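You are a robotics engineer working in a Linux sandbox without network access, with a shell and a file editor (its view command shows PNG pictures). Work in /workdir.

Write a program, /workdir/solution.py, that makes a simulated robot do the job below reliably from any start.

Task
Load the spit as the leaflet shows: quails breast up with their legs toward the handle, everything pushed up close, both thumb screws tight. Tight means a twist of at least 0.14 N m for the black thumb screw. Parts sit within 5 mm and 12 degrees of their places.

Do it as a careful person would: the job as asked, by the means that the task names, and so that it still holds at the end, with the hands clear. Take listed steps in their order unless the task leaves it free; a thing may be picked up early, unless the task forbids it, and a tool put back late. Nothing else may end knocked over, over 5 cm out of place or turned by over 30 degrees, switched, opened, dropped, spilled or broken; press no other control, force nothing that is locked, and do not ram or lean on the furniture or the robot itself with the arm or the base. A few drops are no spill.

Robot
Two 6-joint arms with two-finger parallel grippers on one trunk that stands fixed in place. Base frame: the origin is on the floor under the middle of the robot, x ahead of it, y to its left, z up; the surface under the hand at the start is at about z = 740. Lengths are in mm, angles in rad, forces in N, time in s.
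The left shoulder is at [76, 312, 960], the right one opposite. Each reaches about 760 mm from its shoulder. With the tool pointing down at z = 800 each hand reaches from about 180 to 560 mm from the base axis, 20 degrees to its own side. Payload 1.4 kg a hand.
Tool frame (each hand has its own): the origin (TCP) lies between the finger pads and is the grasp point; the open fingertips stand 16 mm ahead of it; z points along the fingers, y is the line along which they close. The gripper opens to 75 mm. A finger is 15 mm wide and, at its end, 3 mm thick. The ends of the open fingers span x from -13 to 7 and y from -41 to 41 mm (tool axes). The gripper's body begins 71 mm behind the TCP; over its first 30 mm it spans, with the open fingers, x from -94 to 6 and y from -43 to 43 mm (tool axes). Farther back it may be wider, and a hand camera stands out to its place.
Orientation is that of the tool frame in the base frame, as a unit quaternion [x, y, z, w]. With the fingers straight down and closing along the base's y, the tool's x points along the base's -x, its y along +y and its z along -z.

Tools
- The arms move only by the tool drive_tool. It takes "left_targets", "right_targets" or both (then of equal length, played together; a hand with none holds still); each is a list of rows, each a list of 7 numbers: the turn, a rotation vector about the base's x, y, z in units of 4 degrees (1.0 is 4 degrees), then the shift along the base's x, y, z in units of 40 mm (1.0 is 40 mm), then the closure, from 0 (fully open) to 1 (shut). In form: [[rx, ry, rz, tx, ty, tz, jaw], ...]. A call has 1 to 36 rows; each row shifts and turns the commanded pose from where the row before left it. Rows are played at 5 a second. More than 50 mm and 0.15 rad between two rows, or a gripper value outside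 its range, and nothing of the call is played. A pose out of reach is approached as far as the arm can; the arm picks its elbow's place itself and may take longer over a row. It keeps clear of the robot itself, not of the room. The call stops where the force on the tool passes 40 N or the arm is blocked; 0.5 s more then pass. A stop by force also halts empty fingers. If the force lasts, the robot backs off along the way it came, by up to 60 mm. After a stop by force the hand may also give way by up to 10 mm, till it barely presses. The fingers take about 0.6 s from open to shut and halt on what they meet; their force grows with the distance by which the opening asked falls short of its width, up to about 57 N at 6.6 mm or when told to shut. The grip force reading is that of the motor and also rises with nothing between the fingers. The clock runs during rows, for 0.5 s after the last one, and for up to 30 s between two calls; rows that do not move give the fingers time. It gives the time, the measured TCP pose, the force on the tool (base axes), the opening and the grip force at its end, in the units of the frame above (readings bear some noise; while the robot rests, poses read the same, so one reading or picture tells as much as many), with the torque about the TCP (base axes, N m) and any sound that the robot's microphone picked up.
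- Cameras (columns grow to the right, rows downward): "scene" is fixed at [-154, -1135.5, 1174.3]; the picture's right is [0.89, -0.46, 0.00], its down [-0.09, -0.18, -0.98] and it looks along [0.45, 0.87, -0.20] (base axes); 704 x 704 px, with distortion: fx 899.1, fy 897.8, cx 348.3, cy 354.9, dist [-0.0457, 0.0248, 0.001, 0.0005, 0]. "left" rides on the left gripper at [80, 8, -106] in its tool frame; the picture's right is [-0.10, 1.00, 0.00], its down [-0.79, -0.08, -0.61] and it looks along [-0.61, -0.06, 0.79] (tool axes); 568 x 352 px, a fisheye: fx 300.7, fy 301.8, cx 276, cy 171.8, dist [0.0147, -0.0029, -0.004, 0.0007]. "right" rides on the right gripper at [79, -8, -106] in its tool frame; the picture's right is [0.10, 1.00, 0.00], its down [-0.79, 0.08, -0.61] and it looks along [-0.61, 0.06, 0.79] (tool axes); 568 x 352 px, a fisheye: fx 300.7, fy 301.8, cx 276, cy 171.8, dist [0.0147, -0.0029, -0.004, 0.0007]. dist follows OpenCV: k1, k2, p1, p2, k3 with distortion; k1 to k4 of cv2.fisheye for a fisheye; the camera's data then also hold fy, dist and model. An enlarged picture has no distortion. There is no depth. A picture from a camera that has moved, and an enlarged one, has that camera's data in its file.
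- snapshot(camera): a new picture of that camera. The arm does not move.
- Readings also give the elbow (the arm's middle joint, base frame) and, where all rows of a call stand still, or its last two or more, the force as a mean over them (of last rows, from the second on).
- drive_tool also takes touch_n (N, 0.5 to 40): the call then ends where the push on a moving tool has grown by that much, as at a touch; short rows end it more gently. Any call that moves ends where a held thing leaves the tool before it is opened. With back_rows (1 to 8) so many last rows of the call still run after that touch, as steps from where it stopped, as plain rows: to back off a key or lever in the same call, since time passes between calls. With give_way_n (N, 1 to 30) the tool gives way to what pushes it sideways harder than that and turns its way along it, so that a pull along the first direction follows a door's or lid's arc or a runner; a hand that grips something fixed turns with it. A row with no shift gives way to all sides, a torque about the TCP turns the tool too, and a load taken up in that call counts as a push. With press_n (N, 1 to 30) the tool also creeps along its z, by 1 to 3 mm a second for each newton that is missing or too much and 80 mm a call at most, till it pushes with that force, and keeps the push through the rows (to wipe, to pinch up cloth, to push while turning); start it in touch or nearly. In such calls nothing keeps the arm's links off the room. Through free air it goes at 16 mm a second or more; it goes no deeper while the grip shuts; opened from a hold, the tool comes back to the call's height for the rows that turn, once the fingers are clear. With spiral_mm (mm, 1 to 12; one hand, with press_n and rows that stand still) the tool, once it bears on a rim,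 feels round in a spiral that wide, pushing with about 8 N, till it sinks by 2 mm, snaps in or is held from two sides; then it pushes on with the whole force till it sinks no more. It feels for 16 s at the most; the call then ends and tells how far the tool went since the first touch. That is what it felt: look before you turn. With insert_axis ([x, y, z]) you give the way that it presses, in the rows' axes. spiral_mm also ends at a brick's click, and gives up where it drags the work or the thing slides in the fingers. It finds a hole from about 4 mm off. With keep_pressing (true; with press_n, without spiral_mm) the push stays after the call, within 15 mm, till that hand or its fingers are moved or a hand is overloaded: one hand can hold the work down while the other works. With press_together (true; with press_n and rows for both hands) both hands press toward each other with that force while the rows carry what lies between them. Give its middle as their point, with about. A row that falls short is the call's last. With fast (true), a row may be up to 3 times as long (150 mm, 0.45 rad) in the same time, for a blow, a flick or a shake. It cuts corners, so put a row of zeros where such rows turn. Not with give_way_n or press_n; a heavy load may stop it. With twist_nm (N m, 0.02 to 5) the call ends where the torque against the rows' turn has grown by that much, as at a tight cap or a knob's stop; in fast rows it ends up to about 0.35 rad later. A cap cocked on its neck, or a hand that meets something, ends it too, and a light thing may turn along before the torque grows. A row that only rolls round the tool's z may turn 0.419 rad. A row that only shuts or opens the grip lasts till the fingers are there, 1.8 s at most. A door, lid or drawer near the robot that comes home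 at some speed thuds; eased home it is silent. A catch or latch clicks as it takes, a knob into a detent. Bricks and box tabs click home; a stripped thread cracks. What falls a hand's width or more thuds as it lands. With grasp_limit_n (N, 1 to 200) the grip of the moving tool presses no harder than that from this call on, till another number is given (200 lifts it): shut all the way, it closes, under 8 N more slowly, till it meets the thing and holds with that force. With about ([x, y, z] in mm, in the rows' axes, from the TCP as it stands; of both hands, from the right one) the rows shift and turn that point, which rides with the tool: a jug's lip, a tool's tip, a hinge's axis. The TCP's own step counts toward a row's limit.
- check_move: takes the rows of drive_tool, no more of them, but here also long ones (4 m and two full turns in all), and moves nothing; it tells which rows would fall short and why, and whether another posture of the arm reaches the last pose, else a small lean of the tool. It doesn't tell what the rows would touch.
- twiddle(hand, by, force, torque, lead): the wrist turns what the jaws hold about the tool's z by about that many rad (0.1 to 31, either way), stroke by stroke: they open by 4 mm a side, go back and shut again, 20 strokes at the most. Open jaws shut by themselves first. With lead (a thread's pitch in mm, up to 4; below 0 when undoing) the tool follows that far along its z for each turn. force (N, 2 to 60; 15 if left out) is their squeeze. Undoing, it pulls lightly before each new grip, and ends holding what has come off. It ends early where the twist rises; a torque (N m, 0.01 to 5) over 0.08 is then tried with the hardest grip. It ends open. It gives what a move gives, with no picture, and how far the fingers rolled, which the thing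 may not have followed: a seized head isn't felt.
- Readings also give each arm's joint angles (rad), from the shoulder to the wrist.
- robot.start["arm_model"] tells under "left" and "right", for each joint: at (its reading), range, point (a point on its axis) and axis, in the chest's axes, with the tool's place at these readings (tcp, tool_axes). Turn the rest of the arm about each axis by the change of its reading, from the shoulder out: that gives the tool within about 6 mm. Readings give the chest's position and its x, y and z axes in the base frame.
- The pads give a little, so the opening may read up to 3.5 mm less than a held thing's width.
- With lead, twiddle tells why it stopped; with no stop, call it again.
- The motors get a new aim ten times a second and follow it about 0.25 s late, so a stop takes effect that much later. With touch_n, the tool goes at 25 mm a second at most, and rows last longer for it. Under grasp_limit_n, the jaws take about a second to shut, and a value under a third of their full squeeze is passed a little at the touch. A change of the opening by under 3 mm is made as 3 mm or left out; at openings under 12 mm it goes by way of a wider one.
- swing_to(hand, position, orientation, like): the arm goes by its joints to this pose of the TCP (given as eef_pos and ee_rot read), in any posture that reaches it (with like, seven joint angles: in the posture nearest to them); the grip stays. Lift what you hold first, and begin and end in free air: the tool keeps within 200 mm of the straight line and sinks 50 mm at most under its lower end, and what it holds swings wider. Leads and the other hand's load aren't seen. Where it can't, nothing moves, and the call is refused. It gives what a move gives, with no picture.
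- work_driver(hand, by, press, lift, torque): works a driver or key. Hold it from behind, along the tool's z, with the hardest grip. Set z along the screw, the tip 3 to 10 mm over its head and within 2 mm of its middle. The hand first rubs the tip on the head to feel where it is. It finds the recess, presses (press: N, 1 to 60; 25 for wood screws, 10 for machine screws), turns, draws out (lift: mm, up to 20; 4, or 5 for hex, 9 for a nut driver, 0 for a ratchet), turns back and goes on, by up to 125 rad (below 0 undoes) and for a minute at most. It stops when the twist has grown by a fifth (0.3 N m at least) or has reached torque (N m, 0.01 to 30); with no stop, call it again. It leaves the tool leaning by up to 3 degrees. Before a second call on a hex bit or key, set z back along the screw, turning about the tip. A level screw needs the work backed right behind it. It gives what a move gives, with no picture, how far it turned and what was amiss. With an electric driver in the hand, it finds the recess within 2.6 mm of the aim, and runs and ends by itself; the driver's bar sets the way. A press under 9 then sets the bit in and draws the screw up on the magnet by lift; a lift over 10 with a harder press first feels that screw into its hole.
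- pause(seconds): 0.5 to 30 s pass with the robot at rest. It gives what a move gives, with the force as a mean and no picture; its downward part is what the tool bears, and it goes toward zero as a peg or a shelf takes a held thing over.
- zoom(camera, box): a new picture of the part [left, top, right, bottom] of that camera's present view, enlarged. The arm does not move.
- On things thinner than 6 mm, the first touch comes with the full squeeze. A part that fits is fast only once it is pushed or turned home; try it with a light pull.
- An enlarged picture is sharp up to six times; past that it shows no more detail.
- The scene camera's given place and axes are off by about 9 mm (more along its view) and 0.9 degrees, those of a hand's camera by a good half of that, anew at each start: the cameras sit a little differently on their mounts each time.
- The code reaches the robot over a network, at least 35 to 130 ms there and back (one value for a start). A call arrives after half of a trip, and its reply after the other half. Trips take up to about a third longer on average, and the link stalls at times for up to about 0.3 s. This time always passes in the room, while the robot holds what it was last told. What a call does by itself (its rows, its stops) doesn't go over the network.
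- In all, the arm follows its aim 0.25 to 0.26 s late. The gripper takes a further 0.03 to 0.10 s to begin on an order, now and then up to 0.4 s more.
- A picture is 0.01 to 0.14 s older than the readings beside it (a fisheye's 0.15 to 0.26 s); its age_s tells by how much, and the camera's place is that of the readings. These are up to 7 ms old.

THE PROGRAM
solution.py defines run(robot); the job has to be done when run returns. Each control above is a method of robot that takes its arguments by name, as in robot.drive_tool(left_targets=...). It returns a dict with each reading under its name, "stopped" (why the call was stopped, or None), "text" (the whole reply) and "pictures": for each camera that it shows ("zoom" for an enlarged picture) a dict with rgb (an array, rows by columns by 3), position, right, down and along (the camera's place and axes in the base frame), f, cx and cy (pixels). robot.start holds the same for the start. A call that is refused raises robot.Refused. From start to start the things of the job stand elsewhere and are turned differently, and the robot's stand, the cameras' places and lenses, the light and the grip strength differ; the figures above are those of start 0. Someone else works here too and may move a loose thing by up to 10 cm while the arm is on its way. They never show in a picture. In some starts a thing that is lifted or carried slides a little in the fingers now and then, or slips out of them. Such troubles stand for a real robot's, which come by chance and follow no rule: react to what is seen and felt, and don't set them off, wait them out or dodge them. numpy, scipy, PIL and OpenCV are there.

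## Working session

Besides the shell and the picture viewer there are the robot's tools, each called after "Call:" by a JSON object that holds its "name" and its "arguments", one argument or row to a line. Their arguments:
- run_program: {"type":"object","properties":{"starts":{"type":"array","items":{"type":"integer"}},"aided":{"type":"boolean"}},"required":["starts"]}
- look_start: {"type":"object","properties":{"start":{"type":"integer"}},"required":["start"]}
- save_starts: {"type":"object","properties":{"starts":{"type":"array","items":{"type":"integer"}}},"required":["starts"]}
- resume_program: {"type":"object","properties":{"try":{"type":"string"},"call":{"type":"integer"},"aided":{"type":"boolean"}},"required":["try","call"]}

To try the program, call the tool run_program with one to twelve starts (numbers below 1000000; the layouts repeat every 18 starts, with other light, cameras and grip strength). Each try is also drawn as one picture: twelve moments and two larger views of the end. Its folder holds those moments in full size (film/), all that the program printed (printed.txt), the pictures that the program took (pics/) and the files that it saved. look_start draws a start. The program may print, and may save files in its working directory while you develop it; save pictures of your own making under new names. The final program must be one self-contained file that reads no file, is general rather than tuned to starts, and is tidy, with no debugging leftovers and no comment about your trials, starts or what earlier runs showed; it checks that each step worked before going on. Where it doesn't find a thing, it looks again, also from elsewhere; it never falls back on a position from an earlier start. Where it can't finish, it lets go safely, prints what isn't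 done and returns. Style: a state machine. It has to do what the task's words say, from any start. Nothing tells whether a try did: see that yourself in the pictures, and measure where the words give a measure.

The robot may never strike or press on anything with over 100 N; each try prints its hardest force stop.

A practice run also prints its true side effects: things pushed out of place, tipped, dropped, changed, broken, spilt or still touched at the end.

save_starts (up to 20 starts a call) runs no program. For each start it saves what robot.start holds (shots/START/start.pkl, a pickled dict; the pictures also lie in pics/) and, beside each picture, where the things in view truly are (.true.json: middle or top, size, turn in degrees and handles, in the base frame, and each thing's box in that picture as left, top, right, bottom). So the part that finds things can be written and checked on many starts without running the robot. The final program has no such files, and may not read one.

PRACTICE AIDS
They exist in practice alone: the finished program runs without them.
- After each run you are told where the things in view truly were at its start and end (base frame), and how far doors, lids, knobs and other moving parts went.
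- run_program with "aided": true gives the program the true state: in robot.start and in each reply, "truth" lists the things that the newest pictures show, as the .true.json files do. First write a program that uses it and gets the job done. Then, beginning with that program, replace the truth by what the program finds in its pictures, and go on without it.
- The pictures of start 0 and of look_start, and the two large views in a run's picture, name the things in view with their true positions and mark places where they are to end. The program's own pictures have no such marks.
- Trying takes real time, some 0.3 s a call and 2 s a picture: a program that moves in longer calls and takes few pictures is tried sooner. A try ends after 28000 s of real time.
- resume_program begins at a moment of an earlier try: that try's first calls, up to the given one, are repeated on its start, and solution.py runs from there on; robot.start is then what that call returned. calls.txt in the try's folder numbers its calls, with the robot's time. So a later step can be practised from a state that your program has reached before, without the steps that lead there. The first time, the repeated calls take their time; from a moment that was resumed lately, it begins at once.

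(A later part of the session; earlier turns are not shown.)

Call:
{"name": "run_program", "arguments": {
  "starts": [7,8,0,3,5,11,6,10,4,2],
  "aided": true
}}

```text
start 7: the program ran to its end; ended at 1718 s after 1042 calls; force stops 0; side effects: none; picture: runs/044_start7/film.png
truly, at the start (base frame, mm): brass spit bearing middle [317.0, 133.0, 755.0], turned 93.0 degrees; end fork middle [437.0, 362.0, 756.0], turned -148.0 degrees; raw quail middle [431.0, -86.0, 771.0], turned -98.0 degrees; double fork middle [468.0, 145.0, 751.0], turned 27.0 degrees; raw quail middle [403.0, -209.0, 771.0], turned -107.0 degrees; double fork middle [480.0, 255.0, 751.0], turned 45.0 degrees; raw quail middle [377.0, -332.0, 771.0], turned -99.0 degrees; end fork middle [381.0, 249.0, 756.0], turned 104.0 degrees; wooden spit handle middle [598.0, -269.0, 753.0], turned -108.0 degrees; black thumb screw middle [432.0, 607.0, 753.0], turned -170.0 degrees; black thumb screw middle [464.0, 458.0, 753.0], turned 104.0 degrees; thumb screw holder middle [340.0, 415.0, 749.0], turned -90.0 degrees; steel quail tray middle [404.0, -208.0, 747.0], turned -102.0 degrees
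truly, at the end (base frame, mm): brass spit bearing middle [540.0, 328.0, 819.0], turned 90.0 degrees; end fork middle [540.0, 287.0, 824.0], turned -91.0 degrees; raw quail middle [431.0, -86.0, 771.0], turned -98.0 degrees; double fork middle [468.0, 145.0, 751.0], turned 27.0 degrees; raw quail middle [403.0, -209.0, 771.0], turned -107.0 degrees; double fork middle [480.0, 255.0, 751.0], turned 45.0 degrees; raw quail middle [538.0, 224.0, 824.0], turned -92.0 degrees; end fork middle [381.0, 249.0, 756.0], turned 104.0 degrees; wooden spit handle middle [598.0, -269.0, 753.0], turned -108.0 degrees; black thumb screw middle [432.0, 607.0, 753.0], turned -170.0 degrees; black thumb screw middle [464.0, 458.0, 753.0], turned 104.0 degrees; steel quail tray middle [404.0, -208.0, 747.0], turned -102.0 degrees; thumb screw holder middle [340.0, 415.0, 749.0], turned -90.0 degrees; leaflet middle [759.0, 68.0, 873.0], turned -76.0 degrees
Trouble in state inspect: the quail is not seen on the rod
Trouble in state search: not found: quail
Trouble in state search: not found: quail
Trouble in state search: not found: quail
Trouble in state search: not found: quail
cut off
loaded 2 screws 0

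start 8: the program ran to its end; ended at 1418 s after 799 calls; force stops 0; side effects: qs fork3 is still touched; picture: runs/044_start8/film.png
truly, at the start (base frame, mm): brass spit bearing middle [452.0, 221.0, 755.0], turned -68.0 degrees; end fork middle [330.0, 175.0, 756.0], turned -19.0 degrees; raw quail middle [350.0, -38.0, 771.0], turned -81.0 degrees; double fork middle [463.0, 439.0, 751.0], turned -178.0 degrees; raw quail middle [359.0, -164.0, 771.0], turned -90.0 degrees; double fork middle [534.0, 233.0, 751.0], turned -103.0 degrees; raw quail middle [369.0, -289.0, 771.0], turned -82.0 degrees; end fork middle [464.0, 106.0, 756.0], turned -149.0 degrees; wooden spit handle middle [518.0, -45.0, 753.0], turned 45.0 degrees; black thumb screw middle [392.0, 358.0, 753.0], turned -89.0 degrees; black thumb screw middle [425.0, 310.0, 753.0], turned 173.0 degrees; steel quail tray middle [359.0, -163.0, 747.0], turned -85.0 degrees; thumb screw holder middle [340.0, 415.0, 749.0], turned -90.0 degrees
truly, at the end (base frame, mm): brass spit bearing middle [541.0, 328.0, 819.0], turned -90.0 degrees; end fork middle [541.0, 287.0, 824.0], turned -90.0 degrees; raw quail middle [349.0, -38.0, 771.0], turned -81.0 degrees; double fork middle [463.0, 439.0, 751.0], turned -178.0 degrees; raw quail middle [542.0, -143.0, 762.0], turned 72.0 degrees; raw quail middle [539.0, 247.0, 824.0], turned -91.0 degrees; end fork middle [540.0, 107.0, 765.0], turned -141.0 degrees; wooden spit handle middle [518.0, -45.0, 753.0], turned 45.0 degrees; black thumb screw middle [392.0, 358.0, 753.0], turned -89.0 degrees; black thumb screw middle [425.0, 310.0, 753.0], turned 173.0 degrees; leaflet middle [730.0, 11.0, 873.0], turned -78.0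 degrees; steel quail tray middle [359.0, -163.0, 747.0], turned -85.0 degrees; thumb screw holder middle [340.0, 415.0, 749.0], turned -90.0 degrees
Trouble in state find_parts: the rod is not seen clearly
Trouble in state inspect: the quail is not seen on the rod
Trouble in state mount: the quail has slipped out of the right hand
Trouble in state clear: the fingers did not get hold of the end fork
Trouble in state clear: no clear way for the left arm
cut off
loaded 4 screws 0

start 0: the program ran to its end; ended at 280 s after 159 calls; force stops 0; side effects: qs fork2 is still touched; picture: runs/044_start0/film.png
truly, at the start (base frame, mm): brass spit bearing middle [511.0, 169.0, 755.0], turned 16.0 degrees; end fork middle [451.0, 513.0, 756.0], turned 167.0 degrees; raw quail middle [371.0, 22.0, 771.0], turned -87.0 degrees; double fork middle [498.0, 107.0, 751.0], turned -167.0 degrees; raw quail middle [367.0, -104.0, 771.0], turned -96.0 degrees; double fork middle [611.0, 239.0, 751.0], turned 86.0 degrees; raw quail middle [365.0, -230.0, 771.0], turned -88.0 degrees; end fork middle [319.0, 260.0, 756.0], turned 17.0 degrees; wooden spit handle middle [510.0, -325.0, 753.0], turned 177.0 degrees; black thumb screw middle [380.0, 168.0, 753.0], turned 109.0 degrees; black thumb screw middle [410.0, 574.0, 753.0], turned 107.0 degrees; thumb screw holder middle [340.0, 415.0, 749.0], turned -90.0 degrees; steel quail tray middle [368.0, -103.0, 747.0], turned -91.0 degrees
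truly, at the end (base frame, mm): brass spit bearing middle [511.0, 169.0, 755.0], turned 16.0 degrees; end fork middle [451.0, 513.0, 756.0], turned 167.0 degrees; raw quail middle [371.0, 22.0, 771.0], turned -87.0 degrees; double fork middle [463.0, -81.0, 751.0], turned -90.0 degrees; raw quail middle [367.0, -104.0, 771.0], turned -96.0 degrees; double fork middle [599.0, 243.0, 780.0], turned 86.0 degrees; raw quail middle [365.0, -230.0, 771.0], turned -88.0 degrees; end fork middle [319.0, 260.0, 756.0], turned 17.0 degrees; wooden spit handle middle [510.0, -325.0, 753.0], turned 177.0 degrees; black thumb screw middle [380.0, 168.0, 753.0], turned 109.0 degrees; black thumb screw middle [410.0, 574.0, 753.0], turned 107.0 degrees; thumb screw holder middle [340.0, 415.0, 749.0], turned -90.0 degrees; leaflet middle [703.0, -62.0, 873.0], turned -88.0 degrees; steel quail tray middle [368.0, -103.0, 747.0], turned -91.0 degrees
Trouble in state clear: no clear way for the left arm
Trouble in state recover: no clear way for the left arm
Trouble in state recover: no clear way for the left arm
Trouble in state recover: no clear way for the left arm
Trouble in state recover: no clear way for the left arm
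cut off
loaded 0 screws 0

start 3: the program ran to its end; ended at 401 s after 219 calls; force stops 0; side effects: none; picture: runs/044_start3/film.png
truly, at the start (base frame, mm): brass spit bearing middle [445.0, 154.0, 755.0], turned 109.0 degrees; end fork middle [468.0, 7.0, 756.0], turned -106.0 degrees; raw quail middle [370.0, -136.0, 771.0], turned -90.0 degrees; double fork middle [380.0, 59.0, 751.0], turned 134.0 degrees; raw quail middle [361.0, -262.0, 771.0], turned -99.0 degrees; double fork middle [638.0, 38.0, 751.0], turned -69.0 degrees; raw quail middle [353.0, -387.0, 771.0], turned -91.0 degrees; end fork middle [576.0, 204.0, 756.0], turned 67.0 degrees; wooden spit handle middle [637.0, -360.0, 753.0], turned 170.0 degrees; black thumb screw middle [617.0, 354.0, 753.0], turned -176.0 degrees; black thumb screw middle [499.0, 168.0, 753.0], turned 163.0 degrees; thumb screw holder middle [340.0, 315.0, 749.0], turned -90.0 degrees; steel quail tray middle [361.0, -261.0, 747.0], turned -94.0 degrees
truly, at the end (base frame, mm): brass spit bearing middle [445.0, 154.0, 755.0], turned 109.0 degrees; end fork middle [468.0, 7.0, 756.0], turned -106.0 degrees; raw quail middle [370.0, -136.0, 771.0], turned -90.0 degrees; double fork middle [380.0, 59.0, 751.0], turned 134.0 degrees; raw quail middle [361.0, -262.0, 771.0], turned -99.0 degrees; double fork middle [638.0, 38.0, 751.0], turned -69.0 degrees; raw quail middle [353.0, -387.0, 771.0], turned -91.0 degrees; end fork middle [576.0, 204.0, 756.0], turned 67.0 degrees; wooden spit handle middle [637.0, -360.0, 753.0], turned 170.0 degrees; black thumb screw middle [617.0, 354.0, 753.0], turned -176.0 degrees; black thumb screw middle [383.0, 140.0, 753.0], turned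 -28.0 degrees; thumb screw holder middle [340.0, 315.0, 749.0], turned -90.0 degrees; leaflet middle [803.0, -85.0, 873.0], turned -94.0 degrees; steel quail tray middle [361.0, -261.0, 747.0], turned -94.0 degrees
Trouble in state clear: no clear way for the left arm
Trouble in state clear: no clear way for the left arm
Trouble in state clear: no clear way for the left arm
Trouble in state clear: no clear way for the left arm
Trouble in state clear: no clear way for the left arm
cut off
loaded 0 screws 0

start 5: the program ran to its end; ended at 758 s after 415 calls; force stops 0; side effects: none; picture: runs/044_start5/film.png
truly, at the start (base frame, mm): brass spit bearing middle [366.0, 430.0, 755.0], turned 179.0 degrees; end fork middle [300.0, 4.0, 756.0], turned -139.0 degrees; raw quail middle [346.0, -128.0, 771.0], turned -87.0 degrees; double fork middle [552.0, -114.0, 751.0], turned 11.0 degrees; raw quail middle [343.0, -254.0, 771.0], turned -96.0 degrees; double fork middle [489.0, 119.0, 751.0], turned 148.0 degrees; raw quail middle [341.0, -380.0, 771.0], turned -88.0 degrees; end fork middle [461.0, 215.0, 756.0], turned -9.0 degrees; wooden spit handle middle [491.0, -357.0, 753.0], turned 171.0 degrees; black thumb screw middle [651.0, 148.0, 753.0], turned 60.0 degrees; black thumb screw middle [322.0, 116.0, 752.0], turned 60.0 degrees; steel quail tray middle [343.0, -253.0, 747.0], turned -91.0 degrees; thumb screw holder middle [340.0, 315.0, 749.0], turned -90.0 degrees
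truly, at the end (base frame, mm): brass spit bearing middle [439.0, 378.0, 755.0], turned 179.0 degrees; end fork middle [300.0, 4.0, 756.0], turned -139.0 degrees; raw quail middle [346.0, -128.0, 771.0], turned -87.0 degrees; double fork middle [552.0, -108.0, 751.0], turned 25.0 degrees; raw quail middle [343.0, -254.0, 771.0], turned -96.0 degrees; double fork middle [489.0, 119.0, 751.0], turned 148.0 degrees; raw quail middle [341.0, -380.0, 771.0], turned -88.0 degrees; end fork middle [461.0, 215.0, 756.0], turned -9.0 degrees; wooden spit handle middle [491.0, -357.0, 753.0], turned 171.0 degrees; black thumb screw middle [381.0, 94.0, 749.0], turned 7.0 degrees; black thumb screw middle [322.0, 116.0, 752.0], turned 60.0 degrees; steel quail tray middle [343.0, -253.0, 747.0], turned -91.0 degrees; leaflet middle [760.0, -156.0, 873.0], turned -85.0 degrees
Trouble in state clear: no clear way for the left arm
Trouble in state clear: no clear way for the right arm
Trouble in state clear: no clear way for the right arm
Trouble in state clear: the fingers did not get hold of the double fork
Trouble in state clear: the double fork is not where it was
cut off
loaded 0 screws 0

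start 11: the program ran to its end; ended at 509 s after 286 calls; force stops 0; side effects: qs fork3 is still touched; picture: runs/044_start11/film.png
truly, at the start (base frame, mm): brass spit bearing middle [441.0, 413.0, 755.0], turned -8.0 degrees; end fork middle [434.0, 40.0, 756.0], turned -154.0 degrees; raw quail middle [383.0, -126.0, 771.0], turned -83.0 degrees; double fork middle [631.0, 108.0, 751.0], turned -79.0 degrees; raw quail middle [388.0, -252.0, 771.0], turned -92.0 degrees; double fork middle [552.0, 243.0, 751.0], turned -135.0 degrees; raw quail middle [395.0, -378.0, 771.0], turned -84.0 degrees; end fork middle [617.0, 490.0, 756.0], turned -10.0 degrees; wooden spit handle middle [499.0, -347.0, 753.0], turned 94.0 degrees; black thumb screw middle [408.0, 179.0, 749.0], turned 35.0 degrees; black thumb screw middle [338.0, 79.0, 753.0], turned 39.0 degrees; thumb screw holder middle [340.0, 365.0, 749.0], turned -90.0 degrees; steel quail tray middle [389.0, -251.0, 747.0], turned -87.0 degrees
truly, at the end (base frame, mm): brass spit bearing middle [541.0, 278.0, 819.0], turned -90.0 degrees; end fork middle [434.0, 40.0, 756.0], turned -154.0 degrees; raw quail middle [383.0, -126.0, 771.0], turned -83.0 degrees; double fork middle [473.0, -57.0, 751.0], turned -91.0 degrees; raw quail middle [388.0, -252.0, 771.0], turned -92.0 degrees; double fork middle [515.0, -235.0, 751.0], turned 174.0 degrees; raw quail middle [395.0, -378.0, 771.0], turned -84.0 degrees; end fork middle [617.0, 490.0, 756.0], turned -11.0 degrees; wooden spit handle middle [499.0, -347.0, 753.0], turned 94.0 degrees; black thumb screw middle [408.0, 179.0, 749.0], turned 35.0 degrees; black thumb screw middle [338.0, 79.0, 753.0], turned 39.0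 degrees; thumb screw holder middle [340.0, 365.0, 749.0], turned -90.0 degrees; steel quail tray middle [389.0, -251.0, 747.0], turned -87.0 degrees
Trouble in state clear: no clear way for the left arm
Trouble in state recover: no clear way for the left arm
Trouble in state recover: no clear way for the left arm
Trouble in state recover: no clear way for the left arm
Trouble in state fetch: the fingers did not get hold of the end fork
cut off
loaded 1 screws 0

start 6: the program ran to its end; ended at 601 s after 377 calls; force stops 0; side effects: none; picture: runs/044_start6/film.png
truly, at the start (base frame, mm): brass spit bearing middle [408.0, 223.0, 755.0], turned 90.0 degrees; end fork middle [564.0, 405.0, 756.0], turned 86.0 degrees; raw quail middle [299.0, -89.0, 771.0], turned -83.0 degrees; double fork middle [468.0, -19.0, 751.0], turned -84.0 degrees; raw quail middle [305.0, -215.0, 771.0], turned -92.0 degrees; double fork middle [321.0, 102.0, 751.0], turned 150.0 degrees; raw quail middle [313.0, -340.0, 771.0], turned -84.0 degrees; end fork middle [330.0, 250.0, 756.0], turned 172.0 degrees; wooden spit handle middle [430.0, -166.0, 753.0], turned 81.0 degrees; black thumb screw middle [466.0, 73.0, 749.0], turned -4.0 degrees; black thumb screw middle [391.0, 414.0, 753.0], turned -47.0 degrees; steel quail tray middle [306.0, -214.0, 747.0], turned -87.0 degrees; thumb screw holder middle [290.0, 365.0, 749.0], turned -90.0 degrees; leaflet middle [663.0, -35.0, 873.0], turned -102.0 degrees
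truly, at the end (base frame, mm): brass spit bearing middle [490.0, 278.0, 819.0], turned -90.0 degrees; end fork middle [564.0, 405.0, 756.0], turned 86.0 degrees; raw quail middle [299.0, -89.0, 771.0], turned -83.0 degrees; double fork middle [466.0, -269.0, 751.0], turned -9.0 degrees; raw quail middle [305.0, -215.0, 771.0], turned -92.0 degrees; double fork middle [321.0, 102.0, 751.0], turned 150.0 degrees; raw quail middle [492.0, -83.0, 824.0], turned -90.0 degrees; end fork middle [490.0, 237.0, 824.0], turned -90.0 degrees; wooden spit handle middle [430.0, -166.0, 753.0], turned 81.0 degrees; black thumb screw middle [466.0, 73.0, 749.0], turned -4.0 degrees; black thumb screw middle [391.0, 414.0, 753.0], turned -47.0 degrees; leaflet middle [663.0, -35.0, 873.0], turned -102.0 degrees; steel quail tray middle [306.0, -214.0, 747.0], turned -87.0 degrees; thumb screw holder middle [290.0, 365.0, 749.0], turned -90.0 degrees
Trouble in state inspect: no clear way for the right arm
Trouble in state recover: no clear way for the right arm
Trouble in state recover: no clear way for the right arm
Trouble in state recover: no clear way for the right arm
Trouble in state recover: no clear way for the right arm
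cut off
loaded 2 screws 0

start 10: the program ran to its end; ended at 211 s after 131 calls; force stops 0; side effects: qs screw0 is still touched; picture: runs/044_start10/film.png
truly, at the start (base frame, mm): brass spit bearing middle [330.0, 211.0, 755.0], turned 144.0 degrees; end fork middle [598.0, 135.0, 756.0], turned -168.0 degrees; raw quail middle [384.0, -134.0, 771.0], turned -88.0 degrees; double fork middle [636.0, 327.0, 751.0], turned -69.0 degrees; raw quail middle [380.0, -260.0, 771.0], turned -97.0 degrees; double fork middle [592.0, -192.0, 751.0], turned -60.0 degrees; raw quail middle [376.0, -386.0, 771.0], turned -89.0 degrees; end fork middle [437.0, 176.0, 756.0], turned 129.0 degrees; wooden spit handle middle [476.0, 68.0, 753.0], turned 89.0 degrees; black thumb screw middle [580.0, 213.0, 753.0], turned 116.0 degrees; black thumb screw middle [368.0, 100.0, 749.0], turned -112.0 degrees; thumb screw holder middle [340.0, 315.0, 749.0], turned -90.0 degrees; steel quail tray middle [380.0, -259.0, 747.0], turned -92.0 degrees
truly, at the end (base frame, mm): brass spit bearing middle [330.0, 211.0, 755.0], turned 144.0 degrees; end fork middle [598.0, 135.0, 756.0], turned -168.0 degrees; raw quail middle [384.0, -134.0, 771.0], turned -88.0 degrees; double fork middle [636.0, 327.0, 751.0], turned -69.0 degrees; raw quail middle [380.0, -260.0, 771.0], turned -97.0 degrees; double fork middle [592.0, -192.0, 751.0], turned -60.0 degrees; raw quail middle [376.0, -386.0, 771.0], turned -89.0 degrees; end fork middle [437.0, 176.0, 756.0], turned 129.0 degrees; wooden spit handle middle [476.0, 68.0, 753.0], turned 89.0 degrees; black thumb screw middle [571.0, 217.0, 811.0], turned 89.0 degrees; black thumb screw middle [368.0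, 100.0, 749.0], turned -112.0 degrees; thumb screw holder middle [340.0, 315.0, 749.0], turned -90.0 degrees; steel quail tray middle [380.0, -259.0, 747.0], turned -92.0 degrees; leaflet middle [765.0, -146.0, 873.0], turned -86.0 degrees
Trouble in state clear: no clear way for the left arm
Trouble in state recover: no clear way for the left arm
Trouble in state recover: no clear way for the left arm
Trouble in state recover: no clear way for the left arm
Trouble in state recover: no clear way for the left arm
cut off
loaded 0 screws 0

start 4: the program ran to its end; ended at 506 s after 316 calls; force stops 0; side effects: none; picture: runs/044_start4/film.png
truly, at the start (base frame, mm): brass spit bearing middle [522.0, 335.0, 755.0], turned 71.0 degrees; end fork middle [586.0, 396.0, 756.0], turned -109.0 degrees; raw quail middle [451.0, -35.0, 771.0], turned -89.0 degrees; double fork middle [541.0, 231.0, 751.0], turned -177.0 degrees; raw quail middle [444.0, -161.0, 771.0], turned -98.0 degrees; double fork middle [316.0, 176.0, 751.0], turned -25.0 degrees; raw quail middle [439.0, -287.0, 771.0], turned -90.0 degrees; end fork middle [415.0, 335.0, 756.0], turned -60.0 degrees; wooden spit handle middle [321.0, -194.0, 753.0], turned 103.0 degrees; black thumb screw middle [429.0, 183.0, 749.0], turned -7.0 degrees; black thumb screw middle [322.0, 373.0, 753.0], turned -62.0 degrees; thumb screw holder middle [290.0, 465.0, 749.0], turned -90.0 degrees; steel quail tray middle [445.0, -160.0, 747.0], turned -93.0 degrees
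truly, at the end (base frame, mm): brass spit bearing middle [522.0, 335.0, 755.0], turned 71.0 degrees; end fork middle [586.0, 396.0, 756.0], turned -109.0 degrees; raw quail middle [451.0, -35.0, 771.0], turned -89.0 degrees; double fork middle [541.0, 231.0, 751.0], turned -177.0 degrees; raw quail middle [444.0, -161.0, 771.0], turned -98.0 degrees; double fork middle [325.0, 270.0, 751.0], turned -28.0 degrees; raw quail middle [439.0, -287.0, 771.0], turned -90.0 degrees; end fork middle [415.0, 335.0, 756.0], turned -60.0 degrees; wooden spit handle middle [321.0, -194.0, 753.0], turned 103.0 degrees; black thumb screw middle [429.0, 183.0, 749.0], turned -7.0 degrees; black thumb screw middle [322.0, 373.0, 753.0], turned -62.0 degrees; thumb screw holder middle [290.0, 465.0, 749.0], turned -90.0 degrees; steel quail tray middle [445.0, -160.0, 747.0], turned -93.0 degrees; leaflet middle [761.0, 87.0, 873.0], turned -107.0 degrees
r(state); troubles+=state=='recover'
  File "solution.py", line 2265, in enter
    return getattr(self, state)()
           ~~~~~~~~~~~~~~~~~~~~^^
  File "solution.py", line 2299, in clear
    mounts = self.mounts_for(thing.name)
  File "solution.py", line 2213, in mounts_for
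    return self.rod_mounts(next(step for step in LEAFLET_STEPS[len(self.loaded):] if step.name == name))
                           ~~~~^^^^^^^^^^^^^^^^^^^^^^^^^^^^^^^^^^^^^^^^^^^^^^^^^^^^^^^^^^^^^^^^^^^^^^^^
StopIteration

loaded 0 screws 0

start 2: the program ran to its end; ended at 161 s after 110 calls; force stops 0; side effects: none; picture: runs/044_start2/film.png
truly, at the start (base frame, mm): brass spit bearing middle [452.0, 380.0, 755.0], turned 149.0 degrees; end fork middle [557.0, 70.0, 756.0], turned -85.0 degrees; raw quail middle [389.0, -39.0, 771.0], turned -85.0 degrees; double fork middle [542.0, 157.0, 751.0], turned 26.0 degrees; raw quail middle [390.0, -165.0, 771.0], turned -94.0 degrees; double fork middle [525.0, -54.0, 751.0], turned -31.0 degrees; raw quail middle [392.0, -291.0, 771.0], turned -86.0 degrees; end fork middle [693.0, 451.0, 756.0], turned 79.0 degrees; wooden spit handle middle [592.0, -299.0, 753.0], turned -84.0 degrees; black thumb screw middle [358.0, 119.0, 753.0], turned 114.0 degrees; black thumb screw middle [491.0, 222.0, 749.0], turned -22.0 degrees; thumb screw holder middle [390.0, 365.0, 749.0], turned -90.0 degrees; steel quail tray middle [390.0, -164.0, 747.0], turned -89.0 degrees
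truly, at the end (base frame, mm): brass spit bearing middle [452.0, 380.0, 755.0], turned 149.0 degrees; end fork middle [557.0, 70.0, 756.0], turned -85.0 degrees; raw quail middle [389.0, -39.0, 771.0], turned -85.0 degrees; double fork middle [542.0, 157.0, 751.0], turned 26.0 degrees; raw quail middle [390.0, -165.0, 771.0], turned -94.0 degrees; double fork middle [525.0, -54.0, 751.0], turned -31.0 degrees; raw quail middle [392.0, -291.0, 771.0], turned -86.0 degrees; end fork middle [693.0, 451.0, 756.0], turned 79.0 degrees; wooden spit handle middle [592.0, -299.0, 753.0], turned -84.0 degrees; black thumb screw middle [358.0, 119.0, 753.0], turned 114.0 degrees; black thumb screw middle [491.0, 222.0, 749.0], turned -22.0 degrees; steel quail tray middle [390.0, -164.0, 747.0], turned -89.0 degrees; leaflet middle [772.0, 113.0, 873.0], turned -108.0 degrees; thumb screw holder middle [390.0, 365.0, 749.0], turned -90.0 degrees
r(state); troubles+=state=='recover'
  File "solution.py", line 2265, in enter
    return getattr(self, state)()
           ~~~~~~~~~~~~~~~~~~~~^^
  File "solution.py", line 2299, in clear
    mounts = self.mounts_for(thing.name)
  File "solution.py", line 2213, in mounts_for
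    return self.rod_mounts(next(step for step in LEAFLET_STEPS[len(self.loaded):] if step.name == name))
                           ~~~~^^^^^^^^^^^^^^^^^^^^^^^^^^^^^^^^^^^^^^^^^^^^^^^^^^^^^^^^^^^^^^^^^^^^^^^^
StopIteration

loaded 0 screws 0
```

```bash
cd /workdir && cat runs/044_start8/log.txt | cut -c1-230 | grep -v "fit_at_spot\|CHECK" | sed -n 1,330p
```

```text
   0 STATE survey bearing
  89 STATE find_parts bearing
  89   identify 7 [350.0 -150.0] 1 0.66 0.66 quail [348.6 -161.7 767.5]
  89   identify 7 [342.0 -36.0] 1 0.62 0.62 quail [337.8 -35.9 768.0]
  89   identify 7 [362.0 -282.0] 1 0.59 0.59 quail [361.0 -287.8 768.4]
  89   identify 7 [516.0 -36.0] 1 0.68 0.68 handle [507.2 -39.8 753.6]
  89   identify 7 [442.0 230.0] 1 0.52 0.52 bearing [437.7 226.3 754.9]
  89   identify 7 [408.0 302.0] 1 0.61 0.61 screw [407.9 302.2 752.4]
  89   identify 7 [388.0 364.0] 1 0.63 0.63 screw [389.0 364.0 753.1]
  89   identify 7 [304.0 196.0] 2 0.54 0.24 end fork [298.4 184.7 753.7]
  89   identify 7 [444.0 436.0] 2 0.53 0.11 double fork [445.6 446.0 750.4]
  89   identify 7 [462.0 132.0] 2 0.56 0.21 end fork [465.2 121.4 753.6]
  89   identify 7 [512.0 244.0] 1 0.61 0.61 double fork [518.4 239.8 751.8]
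  99 TROUBLE Trouble the rod is not seen clearly ['_run_module_as_main', '_run_code', '<module>', 'find_parts', 'measure_rod']
 100 STATE recover bearing
 100 STATE clear bearing
 100   best_mount inf handle [507.2 -39.9 752.6]
 100   best_mount inf screw [407.8 302.2 751.7]
 100   best_mount inf double fork [445.5 446.0 750.4]
 100   best_mount 1.6 end fork [465.1 121.4 752.8]
 100   best_mount inf double fork [518.4 239.8 751.7]
 106   observe double fork 0.69 [518.7 238.9 749.7] y-102.2 r[-0.9 -0.0 0.6] d[0.8 0.5 -2.0] TRUE [534, 233, 751] y-103 t0
 106   transfer left c3.9 [36.1 -13.6 13.2] x[52.0 5.6 -23.4] z[-24.0 12.0 -50.6] to [470.0 -130.0 751.0] x[-57.3 0.0 0.0] z[0.0 0.0 57.3] 0.2s
 110   take double fork 0.66 [517.2 240.4 750.2] y-102.7 r[-0.2 -0.1 -0.5] d[-1.1 -1.8 0.5] TRUE [534, 233, 751] y-103 t0
 116   took left double fork 2.5 [36.1 -13.6 13.2] x[52.0 5.6 -23.4] z[-24.0 12.0 -50.6]
 123   slide left 8.5/9.0 r[0.3 0.1 -0.2] d[-0.7 0.5 0.0] 2.5
 123   let_go double fork [476.6 -60.3 -71.7] x[-0.8 -57.3 -0.2] z[0.3 -0.2 57.3]
 126 STATE fetch bearing
 133   observe bearing 0.84 [435.7 227.1 757.0] y-67.8 r[-0.5 1.0 -0.3] d[-1.5 -1.5 2.9] TRUE [452, 221, 755] y-68 t0
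 133   best_mount 2.3 bearing [435.7 227.1 757.0]
 138   take bearing 0.81 [439.3 222.0 757.3] y-68.9 r[-0.0 -0.0 -1.1] d[6.1 1.4 0.2] TRUE [452, 221, 755] y-68 t0
 144   took right bearing 23.8 [0.0 -19.0 17.1] x[0.0 -41.5 -39.5] z[0.0 39.5 -41.5]
 147   check_hold bearing 0.71 [436.0 216.2 757.5] y-68.4 r[0.0 0.5 0.5] d[-0.5 0.6 -0.5] TRUE [450, 212, 755] y-67 t2
 148 STATE mount bearing
 152   check_hold bearing 0.80 [526.8 -121.6 821.0] y-87.4 r[-0.2 0.4 1.5] d[-0.3 -1.0 0.1] TRUE [536, -126, 821] y-88 t1
 152   rod_error [0.0 0.0 0.0]
 152   sight [469.3 -3.0 0.2] x[57.3 2.0 -0.5] z[0.5 0.5 57.3] roll -0
 160   slide right 28.8/28.0 r[0.2 -0.1 0.1] d[0.2 0.0 -0.2] 23.5
 161   slide right 20.5/21.0 r[0.0 0.3 0.2] d[0.1 -0.0 -1.0] 23.5
 161 STATE advance bearing
 164   slide right 178.1/176.0 r[0.5 0.0 0.3] d[0.5 0.0 2.6] 23.5
 164   let_go bearing [238.1 0.4 2.6] x[57.3 0.3 -0.5] z[0.5 0.0 57.3]
 167 STATE push bearing
 167   best_reach left [18.7 -13.7 19.0] x[-0.0 -49.1 -29.5] z[-12.5 28.7 -48.0] from 246 to 3 goal 3 0.2s
 184   slide left 236.6/242.9 r[-1.0 0.3 -0.3] d[1.2 -0.1 -0.4] 0.0
 186 STATE inspect bearing
 193   rod_error [-0.2 -0.0 -0.2]
 193   rod_error [-0.2 -0.0 0.0]
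 193   measure_on_rod bearing 0.86 [524.9 334.1 820.2] y-89.3 r[-0.1 0.1 0.1] d[4.4 0.1 -0.1] TRUE [541, 328, 819] y-90 t0
 193   on rod bearing [13.6 0.1 -0.1] x[57.3 0.1 -0.1] z[0.1 0.1 57.3] roll -0 TRUE [541, 328, 819] y-90 t0
 194 STATE fetch end fork
 200   observe end fork 0.79 [297.8 185.4 752.4] y-18.4 r[-0.6 0.1 0.4] d[-0.7 0.5 0.5] TRUE [330, 175, 756] y-19 t0
 200   best_mount 0.3 end fork [297.8 185.4 752.4]
 205   take end fork 0.79 [297.5 182.7 752.1] y-19.1 r[0.1 -0.1 -0.7] d[0.5 -2.6 -0.3] TRUE [330, 175, 756] y-19 t0
 208   took right end fork 21.6 [0.0 -13.9 19.3] x[0.0 -49.1 -29.5] z[0.0 29.5 -49.1]
 211   check_hold end fork 0.76 [292.0 173.5 756.3] y-19.5 r[-0.0 0.6 -0.3] d[-0.6 0.2 0.6] TRUE [324, 165, 759] y-20 t3
 212 STATE mount end fork
 216   check_hold end fork 0.65 [532.1 -123.3 819.1] y-89.2 r[0.4 0.3 0.1] d[0.2 0.1 -0.0] TRUE [542, -145, 823] y-89 t0
 216   rod_error [0.2 0.0 0.4]
 216   sight [471.1 2.0 -2.1] x[57.3 0.1 -0.4] z[0.4 0.0 57.3] roll -0
 220   slide right 28.0/28.0 r[0.0 -0.1 0.1] d[-0.4 -0.0 0.2] 21.6
 222   slide right 20.3/20.0 r[0.1 0.1 -0.0] d[-0.2 -0.0 0.5] 21.6
 222 STATE advance end fork
 224   slide right 115.9/116.0 r[0.4 0.1 -0.1] d[0.6 0.0 1.6] 21.6
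 224   let_go end fork [299.6 0.6 1.6] x[57.3 -0.1 -0.4] z[0.4 0.1 57.3]
 227 STATE push end fork
 227   best_reach left [17.7 -16.5 18.0] x[-0.0 -45.3 -35.1] z[-12.5 34.3 -44.2] from 308 to 26 goal 26 0.2s
 234   settle miss 5.0 r[0.4 1.1 0.3] d[-3.7 0.2 -2.7] push_home
 243   slide left 275.4/281.7 r[-0.7 -0.1 -0.4] d[2.1 0.0 -0.6] 0.0
 245 STATE inspect end fork
 252   rod_error [0.2 0.0 0.2]
 252   rod_error [0.0 0.0 -0.0]
 252   measure_on_rod end fork 0.66 [525.0 314.0 820.2] y-89.6 r[0.4 0.0 -0.2] d[1.6 0.1 -0.1] TRUE [541, 287, 824] y-90 t0
 252   measure_on_rod bearing 0.54 [524.8 334.3 820.2] y-89.5 r[-0.4 0.0 -0.2] d[-0.1 0.1 -0.1] TRUE [541, 328, 819] y-90 t0
 252   on rod bearing [13.5 0.1 -0.1] x[57.3 -0.2 -0.0] z[0.0 0.4 57.3] roll -0 TRUE [541, 328, 819] y-90 t0
 252   on rod end fork [33.8 0.1 -0.1] x[57.3 -0.2 -0.0] z[0.0 -0.4 57.3] roll 0 TRUE [541, 287, 824] y-90 t0
 253 STATE fetch quail
 261   observe quail 0.71 [360.6 -287.3 766.0] y-81.7 r[0.2 -0.4 0.1] d[-0.5 -0.1 0.4] TRUE [369, -289, 771] y-82 t0
 261   best_mount 0.4 quail [360.6 -287.3 766.0]
 264   take quail 0.71 [360.7 -285.2 765.9] y-81.5 r[-0.1 0.0 0.2] d[-2.1 0.4 -0.1] TRUE [369, -289, 771] y-82 t0
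 269   settle miss 2.5 r[0.1 0.1 -0.2] d[-1.8 0.5 -1.7] take
 270   took right quail 54.6 [-3.1 0.0 6.9] x[-54.7 0.0 16.9] z[-16.9 0.0 -54.7]
 273   check_hold quail 0.65 [358.1 -287.0 786.4] y-81.6 r[-0.1 -0.7 -0.2] d[2.8 -0.8 -1.0] TRUE [367, -289, 792] y-82 t0
 274 STATE mount quail
 278   check_hold quail 0.67 [533.6 -154.0 822.2] y-88.1 r[0.0 0.0 1.1] d[-0.2 -0.8 0.1] TRUE [543, -158, 828] y-89 t0
 278   rod_error [0.5 0.0 0.0]
 278   sight [501.9 2.9 1.4] x[57.3 1.2 0.2] z[-0.2 -0.7 57.3] roll 1
 285   slide right 27.3/28.0 r[-0.4 0.7 0.2] d[-4.0 -0.0 -3.5] 54.6
 288   slide right 55.6/56.0 r[0.2 0.8 0.0] d[-4.6 -0.1 -1.1] 54.6
 288 STATE advance quail
 290   slide right 40.4/40.0 r[0.4 0.5 0.2] d[-3.4 -0.0 1.0] 54.6
 293   check_hold quail 0.71 [525.3 -30.7 816.7] y-90.8 r[0.7 -0.3 -1.5] d[2.6 0.5 -0.7] TRUE [536, -33, 824] y-91 t0
 293   rod_error [1.0 0.0 0.1]
 293   sight [378.5 -4.7 -1.2] x[57.3 -1.4 -0.2] z[0.2 0.1 57.3] roll -0
 295   let_go quail [377.7 -0.0 -1.2] x[57.3 0.1 0.1] z[-0.0 -0.4 57.3]
 296     before TRUE [540, -32, 824] y-90 t1 rod [524.6 347.8 820.2] [528.8 -29.9 820.7]
 301     after TRUE [541, -32, 824] y-90 t0
 302 STATE inspect quail
 308   rod_error [0.2 0.0 0.2]
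 308   rod_error [1.2 0.0 0.0]
 308   measure_on_rod quail 0.60 [529.2 -27.8 819.4] y-89.6 r[1.3 -0.3 -0.2] d[-1.9 0.5 0.2] TRUE [541, -32, 824] y-90 t0
 308   on rod quail [375.6 0.5 -1.3] x[57.3 -0.2 0.3] z[-0.3 -1.3 57.3] roll 1 TRUE [541, -32, 824] y-90 t0
 309 STATE change_hands quail
 309   best_reach left [-6.7 -3.5 12.9] x[-54.7 6.9 -15.5] z[16.9 22.3 -50.0] from 376 to 87 goal 87 0.5s
 318   took left quail 55.4 [-6.7 -3.5 12.9] x[-54.7 6.9 -15.5] z[16.9 22.3 -50.0]
 320   check_hold quail 0.50 [531.0 -25.7 819.6] y-93.1 r[1.5 2.2 -3.6] d[-2.1 1.8 0.2] TRUE [543, -32, 824] y-94 t1
 320   rod_error [-1.4 -0.0 -0.5]
 320   sight [373.5 3.9 -1.2] x[57.1 -3.7 -1.9] z[1.8 -2.9 57.2] roll 3
 321 STATE advance quail
 325   slide left 237.9/237.5 r[0.3 1.3 0.3] d[-4.0 -0.1 -8.7] 52.1
 328   check_hold quail 0.33 [526.3 212.2 812.2] y-94.2 r[1.9 1.7 -5.2] d[1.3 4.0 2.3] TRUE [534, 186, 824] y-96 t5
 328   check_hold quail 0.32 [520.7 206.2 819.1] y-98.6 r[29.4 3.5 -9.7] d[7.1 -2.9 9.8] TRUE [534, 186, 824] y-96 t5
 328   rod_error [-0.2 -0.0 -0.1]
 328   sight [135.6 -3.1 -1.2] x[57.1 -4.8 -1.9] z[1.9 -0.7 57.3] roll 1
 334   slide left 22.2/22.0 r[-0.2 0.1 0.1] d[0.2 0.0 0.3] 52.1
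 337   slide left 26.7/26.8 r[-0.1 -0.1 0.1] d[1.5 0.0 0.9] 52.1
 341   let_go quail [85.4 1.0 -3.0] x[57.3 -0.1 0.2] z[-0.2 0.0 57.3]
 342     before TRUE [540, 237, 825] y-90 t4 rod [524.6 347.8 820.2] [525.5 262.4 820.3]
 347     after TRUE [540, 237, 824] y-90 t0
 348 STATE inspect quail
 355   rod_error [-0.4 -0.0 -0.3]
 355   rod_error [0.0 0.0 0.0]
 355   measure_on_rod quail 0.20 [528.3 254.5 818.4] y-89.9 r[-23.3 -0.0 -0.6] d[7.8 2.7 -0.5] TRUE [540, 237, 824] y-90 t0
 355 TROUBLE Missing the quail is not seen on the rod ['_run_module_as_main', '_run_code', '<module>', 'inspect', 'measure_on_rod']
 356 STATE recover quail
 362   rod_error [1.0 0.0 0.8]
 362   rod_error [-1.2 -0.0 -0.0]
 362   measure_on_rod quail 0.54 [525.4 242.7 819.4] y-89.5 r[-0.1 0.3 -0.1] d[19.6 -0.4 0.5] TRUE [540, 237, 824] y-90 t0
 362   on rod quail [105.0 -0.4 -1.0] x[57.3 -0.1 -0.3] z[0.3 0.1 57.3] roll -0 TRUE [540, 237, 824] y-90 t0
 363 STATE inspect quail
 369   rod_error [0.6 0.0 0.5]
 369   rod_error [0.0 0.0 0.0]
 369   measure_on_rod quail 0.58 [524.6 243.2 819.8] y-89.4 r[0.4 0.1 -0.0] d[-0.5 -1.2 0.9] TRUE [540, 237, 824] y-90 t0
 369   measure_on_rod end fork 0.60 [525.0 312.0 820.3] y-89.3 r[0.5 0.2 0.0] d[1.9 0.1 0.0] TRUE [541, 287, 824] y-90 t0
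 369   on rod end fork [35.7 0.1 0.0] x[57.3 0.0 -0.2] z[0.2 -0.5 57.3] roll 1 TRUE [541, 287, 824] y-90 t0
 369   on rod quail [104.6 -1.2 -0.6] x[57.3 -0.0 -0.1] z[0.0 -0.4 57.3] roll 0 TRUE [540, 237, 824] y-90 t0
 370 STATE change_hands quail
 370   best_reach left [-4.0 0.0 7.0] x[-57.3 0.0 0.0] z[0.0 0.0 -57.3] from 105 to 87 goal 87 0.1s
 376   settle miss 2.1 r[0.1 0.1 0.2] d[-1.1 0.6 -1.7] take
 377   took left quail 54.0 [-4.0 0.0 7.0] x[-57.3 0.0 0.0] z[0.0 0.0 -57.3]
 379   check_hold quail 0.53 [525.5 242.5 819.4] y-89.9 r[0.1 0.3 -0.4] d[0.7 0.9 -0.4] TRUE [539, 236, 824] y-90 t0
 379   rod_error [0.0 0.0 -0.0]
 379   sight [105.3 -0.3 -1.2] x[57.3 -0.5 -0.4] z[0.4 -0.5 57.3] roll 1
 380 STATE advance quail
 386   slide left 13.1/20.3 r[-0.6 -0.5 -0.4] d[1.9 -0.2 2.1] 54.0
 390   let_go quail [92.1 0.4 -1.8] x[57.3 -0.3 0.5] z[-0.5 -0.2 57.3]
 391     before TRUE [540, 247, 824] y-90 t0 rod [524.6 347.8 820.2] [525.6 255.7 820.3]
 396     after TRUE [540, 247, 824] y-90 t0
 397 STATE inspect quail
 403   rod_error [0.8 0.0 0.6]
 403   rod_error [0.0 0.0 0.0]
 403   measure_on_rod quail 0.58 [524.6 253.5 819.8] y-89.4 r[0.7 -0.1 -0.1] d[2.0 -1.1 0.9] TRUE [540, 247, 824] y-90 t0
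 403   measure_on_rod end fork 0.68 [525.0 312.1 820.3] y-89.3 r[0.9 -0.1 0.1] d[-0.0 -0.0 -0.0] TRUE [540, 287, 824] y-90 t0
 403   on rod end fork [35.7 -0.0 -0.0] x[57.3 0.1 0.1] z[-0.1 -0.9 57.3] roll 1 TRUE [540, 287, 824] y-90 t0
 403   on rod quail [94.3 -1.1 -0.6] x[57.3 -0.1 0.1] z[-0.1 -0.7 57.3] roll 1 TRUE [540, 247, 824] y-90 t0
 404 STATE fetch double fork
 411   observe double fork 0.80 [470.5 -130.8 751.5] y179.1 r[0.2 0.0 -0.8] d[-0.9 0.9 0.5] TRUE [482, -135, 751] y178 t0
 411   best_mount 0.3 double fork [470.5 -130.8 751.5]
 415   take double fork 0.73 [470.5 -130.1 751.5] y179.1 r[-0.3 -0.0 0.1] d[-0.1 -0.7 0.1] TRUE [482, -135, 751] y178 t0
 423   took right double fork 13.4 [-0.0 13.9 19.3] x[-0.0 49.1 -29.5] z[0.0 -29.5 -49.1]
 426   check_hold double fork 0.67 [458.8 -132.4 761.3] y-179.7 r[-0.3 -0.1 1.2] d[0.8 -0.6 -0.8] TRUE [469, -137, 761] y179 t2
 427 STATE mount double fork
 431   check_hold double fork 0.57 [529.6 -115.5 817.3] y90.2 r[0.7 -0.4 -0.5] d[-0.1 0.0 0.1] TRUE [539, -121, 818] y90 t1
 431   rod_error [-0.1 -0.0 -0.2]
 431   sight [463.3 0.0 -3.3] x[-57.3 0.4 0.2] z[0.2 1.4 57.3] roll 1
 441   slide right 26.9/28.0 r[0.0 -0.3 -0.2] d[0.2 -0.7 -0.6] 13.4
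 446   slide right 14.8/16.0 r[0.0 -0.2 -0.3] d[0.2 -0.7 -0.5] 13.4
 446 STATE advance double fork
 448   slide right 124.3/124.0 r[0.8 0.0 0.1] d[0.6 0.0 1.4] 13.4
 448   let_go double fork [293.3 0.5 1.4] x[-57.3 -0.1 0.8] z[0.8 0.0 57.3]
 451 STATE change_hands double fork
 451   best_reach left [0.0 -13.9 19.3] x[0.0 -49.1 -29.5] z[0.0 29.5 -49.1] from 293 to 141 goal 141 0.1s
 457   settle miss 3.9 r[0.2 -0.8 -0.0] d[2.6 -2.0 1.7] take
 462   took left double fork 13.4 [-0.0 13.9 19.3] x[-0.0 49.1 -29.5] z[0.0 -29.5 -49.1]
 462 STATE advance double fork
 467   slide left 129.3/117.8 r[1.8 0.1 1.6] d[0.4 1.2 -0.1] 13.4
 476   slide left 19.7/19.0 r[-0.0 -0.1 0.4] d[0.0 0.0 0.8] 13.4
 476   let_go double fork [153.3 0.1 0.8] x[-57.3 -1.9 -0.9] z[-0.9 -0.1 57.3]
 479 STATE push double fork
 479   best_reach left [13.7 -13.7 19.0] x[-0.0 -49.1 -29.5] z[-12.5 28.7 -48.0] from 161 to 138 goal 138 0.0s
 490   slide left 19.8/23.3 r[-0.5 0.2 -0.3] d[-1.8 -1.3 -1.8] 0.0
 492 STATE inspect double fork
 499   rod_error [0.2 0.0 0.2]
 499   rod_error [-0.0 -0.0 -0.0]
 499   measure_on_rod double fork 0.69 [526.1 199.5 820.3] y89.4 r[-0.3 -0.3 -1.3] d[-6.9 0.1 -0.1] TRUE [540, 193, 819] y89 t0
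 499   measure_on_rod quail 0.65 [524.3 253.1 819.6] y-90.2 r[1.5 -0.1 -0.9] d[0.4 -1.4 0.7] TRUE [539, 247, 824] y-91 t0
 499   on rod quail [94.7 -1.4 -0.8] x[57.3 -0.9 0.1] z[-0.2 -1.5 57.3] roll 1 TRUE [539, 247, 824] y-91 t0
 499   on rod double fork [148.3 -0.1 -0.1] x[-57.3 1.3 0.3] z[0.3 -0.3 57.3] roll -0 TRUE [540, 193, 819] y89 t0
 500 STATE fetch quail
 508   observe quail 0.77 [347.8 -161.8 766.1] y-89.8 r[0.2 0.2 0.4] d[0.1 -0.7 1.1] TRUE [359, -164, 771] y-90 t0
 508   best_mount 0.6 quail [347.8 -161.8 766.1]
 511   take quail 0.79 [347.0 -160.2 766.1] y-89.4 r[0.1 -0.1 0.4] d[-1.6 -0.8 -0.1] TRUE [359, -164, 771] y-90 t0
 519   took right quail 54.9 [-3.1 0.0 6.9] x[-54.7 0.0 16.9] z[-16.9 0.0 -54.7]
 522   check_hold quail 0.23 [351.2 -158.5 788.4] y-79.5 r[3.5 -0.4 9.8] d[-1.5 3.1 0.6] TRUE [357, -167, 783] y-90 t31
 522   check_hold quail 0.34 [350.5 -156.2 785.8] y-101.0 r[-7.6 46.6 -8.9] d[-4.0 2.5 -2.9] TRUE [357, -167, 783] y-90 t31
 523 STATE mount quail
 527   check_hold quail 0.20 [529.2 -150.9 820.5] y-84.1 r[-0.6 -0.3 4.6] d[-4.1 0.2 -0.8] TRUE [536, -160, 794] y77 t111
 527   check_hold quail 0.26 [528.3 -149.6 817.0] y-89.0 r[-6.5 34.2 1.4] d[-6.5 -0.9 -2.7] TRUE [536, -160, 794] y77 t111
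 527   rod_error [0.0 0.0 0.0]
 527   sight [497.4 -1.8 -3.8] x[56.1 0.4 -11.5] z[11.5 2.6 56.1] roll -2
 531   slide right 29.2/28.0 r[0.0 -0.1 -0.1] d[1.9 0.0 1.1] 53.2
 532 !! drive_tool {'stopped': 'stopped in row 6 (right hand): the held thing left the tool; the commanded pose is now the measured one'}
 533 TROUBLE Dropped the quail has slipped out of the right hand ['mount', 'thread', 'slide', 'followed', 'follow']
 533 STATE recover quail
 546   observe quail 0.19 [525.1 -88.5 762.0] y-97.0 r[-0.5 0.4 -7.4] d[-8.2 -9.6 0.5] TRUE [542, -143, 762] y72 t167
 546 TROUBLE Missing the quail is not where it was ['_run_module_as_main', '_run_code', '<module>', 'recover', 'observe']
 561   identify 3 [556.0 -180.0] 1 0.27 0.27 quail [534.7 -153.3 751.3]
 561   identify 3 [548.0 16.0] 1 0.00 0.00 quail [543.8 21.8 774.9]
 561   identify 3 [570.0 -192.0] 1 0.20 0.20 quail [584.7 -178.1 773.0]
 561   identify 3 [566.0 -170.0] 1 0.38 0.38 quail [538.5 -137.5 762.4]
 570   identify 3 [514.0 -172.0] 1 0.29 0.29 quail [535.2 -153.5 766.6]
 579   identify 3 [542.0 -142.0] 1 0.37 0.37 quail [532.1 -136.0 769.2]
 588   identify 3 [538.0 -102.0] 1 0.37 0.37 quail [532.1 -135.5 765.8]
 597   identify 3 [566.0 -170.0] 1 0.23 0.23 quail [536.4 -143.2 762.0]
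 606   identify 3 [538.0 -170.0] 1 0.27 0.27 quail [532.9 -151.7 765.0]
 615   identify 3 [502.0 -144.0] 1 0.30 0.30 quail [528.6 -150.9 762.5]
 624   identify 3 [514.0 -122.0] 1 0.35 0.35 quail [533.7 -137.0 766.9]
 634   identify 3 [548.0 16.0] 1 0.18 0.18 quail [551.4 23.6 774.8]
 635 STATE search quail
 727   identify 7 [530.0 136.0] 2 0.59 0.35 end fork [537.0 124.4 749.5]
 727   identify 7 [550.0 102.0] 2 0.55 0.34 end fork [535.8 125.3 751.0]
 727   identify 6 [382.0 -42.0] 2 0.41 0.05 quail [366.5 -27.5 753.5]
 737   identify 3 [537.0 124.4] 2 0.71 0.53 end fork [537.3 124.6 751.0]
 747   identify 3 [542.0 -132.0] 1 0.43 0.43 quail [532.6 -137.8 765.4]
 748 STATE clear quail
 748   best_mount inf handle [507.2 -39.9 752.6]
 748   best_mount 0.9 screw [407.8 302.2 751.7]
 748   best_mount inf double fork [445.5 446.0 750.4]
 748   best_mount inf end fork [537.3 124.6 751.0]
 755   observe end fork 0.78 [537.8 125.3 749.7] y-151.5 r[0.2 -0.4 -0.3] d[-0.8 -0.4 -1.2] TRUE [535, 111, 756] y-152 t0
 755   transfer left c4.1 [39.8 -11.0 11.5] x[-54.7 -15.4 7.3] z[-8.8 4.4 -56.4] to [330.0 80.0 751.0] x[-57.3 0.0 0.0] z[0.0 0.0 57.3] 1.0s
 759   take end fork 0.74 [537.6 124.2 749.9] y-149.1 r[-0.0 -0.1 2.4] d[0.6 0.9 0.1] TRUE [535, 111, 756] y-152 t0
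 762   settle miss 12.7 r[1.5 2.3 0.1] d[-8.6 5.7 -10.8] take
 766   settle miss 3.8 r[0.2 0.9 -0.0] d[-0.7 2.0 2.8] take
 767 TROUBLE Missing the fingers did not get hold of the end fork ['<module>', 'clear', 'transfer', 'lift', 'take']
 767 STATE recover quail
 779   observe end fork 0.82 [544.1 125.7 748.6] y-136.4 r[0.1 0.2 15.1] d[-5.7 2.7 -1.1] TRUE [543, 107, 756] y-138 t0
 780 STATE clear quail
 780   best_mount inf handle [507.2 -39.9 752.6]
 780   best_mount 0.9 screw [407.8 302.2 751.7]
 780   best_mount inf double fork [445.5 446.0 750.4]
 780   best_mount inf end fork [544.1 125.7 748.6]
 786   observe end fork 0.55 [550.4 131.6 752.4] y-136.7 r[0.2 0.1 -0.3] d[-8.6 0.1 3.8] TRUE [543, 107, 756] y-138 t0
 786   transfer left c3.3 [43.4 -12.1 9.6] x[-50.7 -4.2 26.4] z[-26.7 8.1 -50.0] to [435.0 10.0 751.0] x[0.0 57.3 0.0] z[0.0 0.0 57.3] 0.3s
 790   take end fork 0.62 [543.3 126.8 752.2] y-139.7 r[0.1 -0.0 -3.0] d[8.4 -1.4 -0.2] TRUE [543, 107, 756] y-138 t0
 793   settle miss 10.4 r[2.6 -1.1 1.2] d[4.4 3.2 9.0] take
 797   settle miss 4.3 r[0.9 1.0 0.7] d[-1.1 2.3 2.4] take
 798   took left end fork 2.8 [43.4 -12.1 9.6] x[-50.7 -4.2 26.4] z[-26.7 8.1 -50.0]
 799 TROUBLE Trouble no clear way for the left arm ['clear', 'transfer', 'put_down', 'go', 'travel', 'route']
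 799 SPENT 2650 388.909751172 {'pause': array([193.0, 269.9, 36071.5]), 'snapshot': array([83.0, 144.3, 0.0]), 'drive_tool': array([429.0, 1534.6, 89095.0]), 'zoom': array([93.0, 122.0, 0.0]), 'swing_to': array([1.0, 1.3, 0.8])}
```

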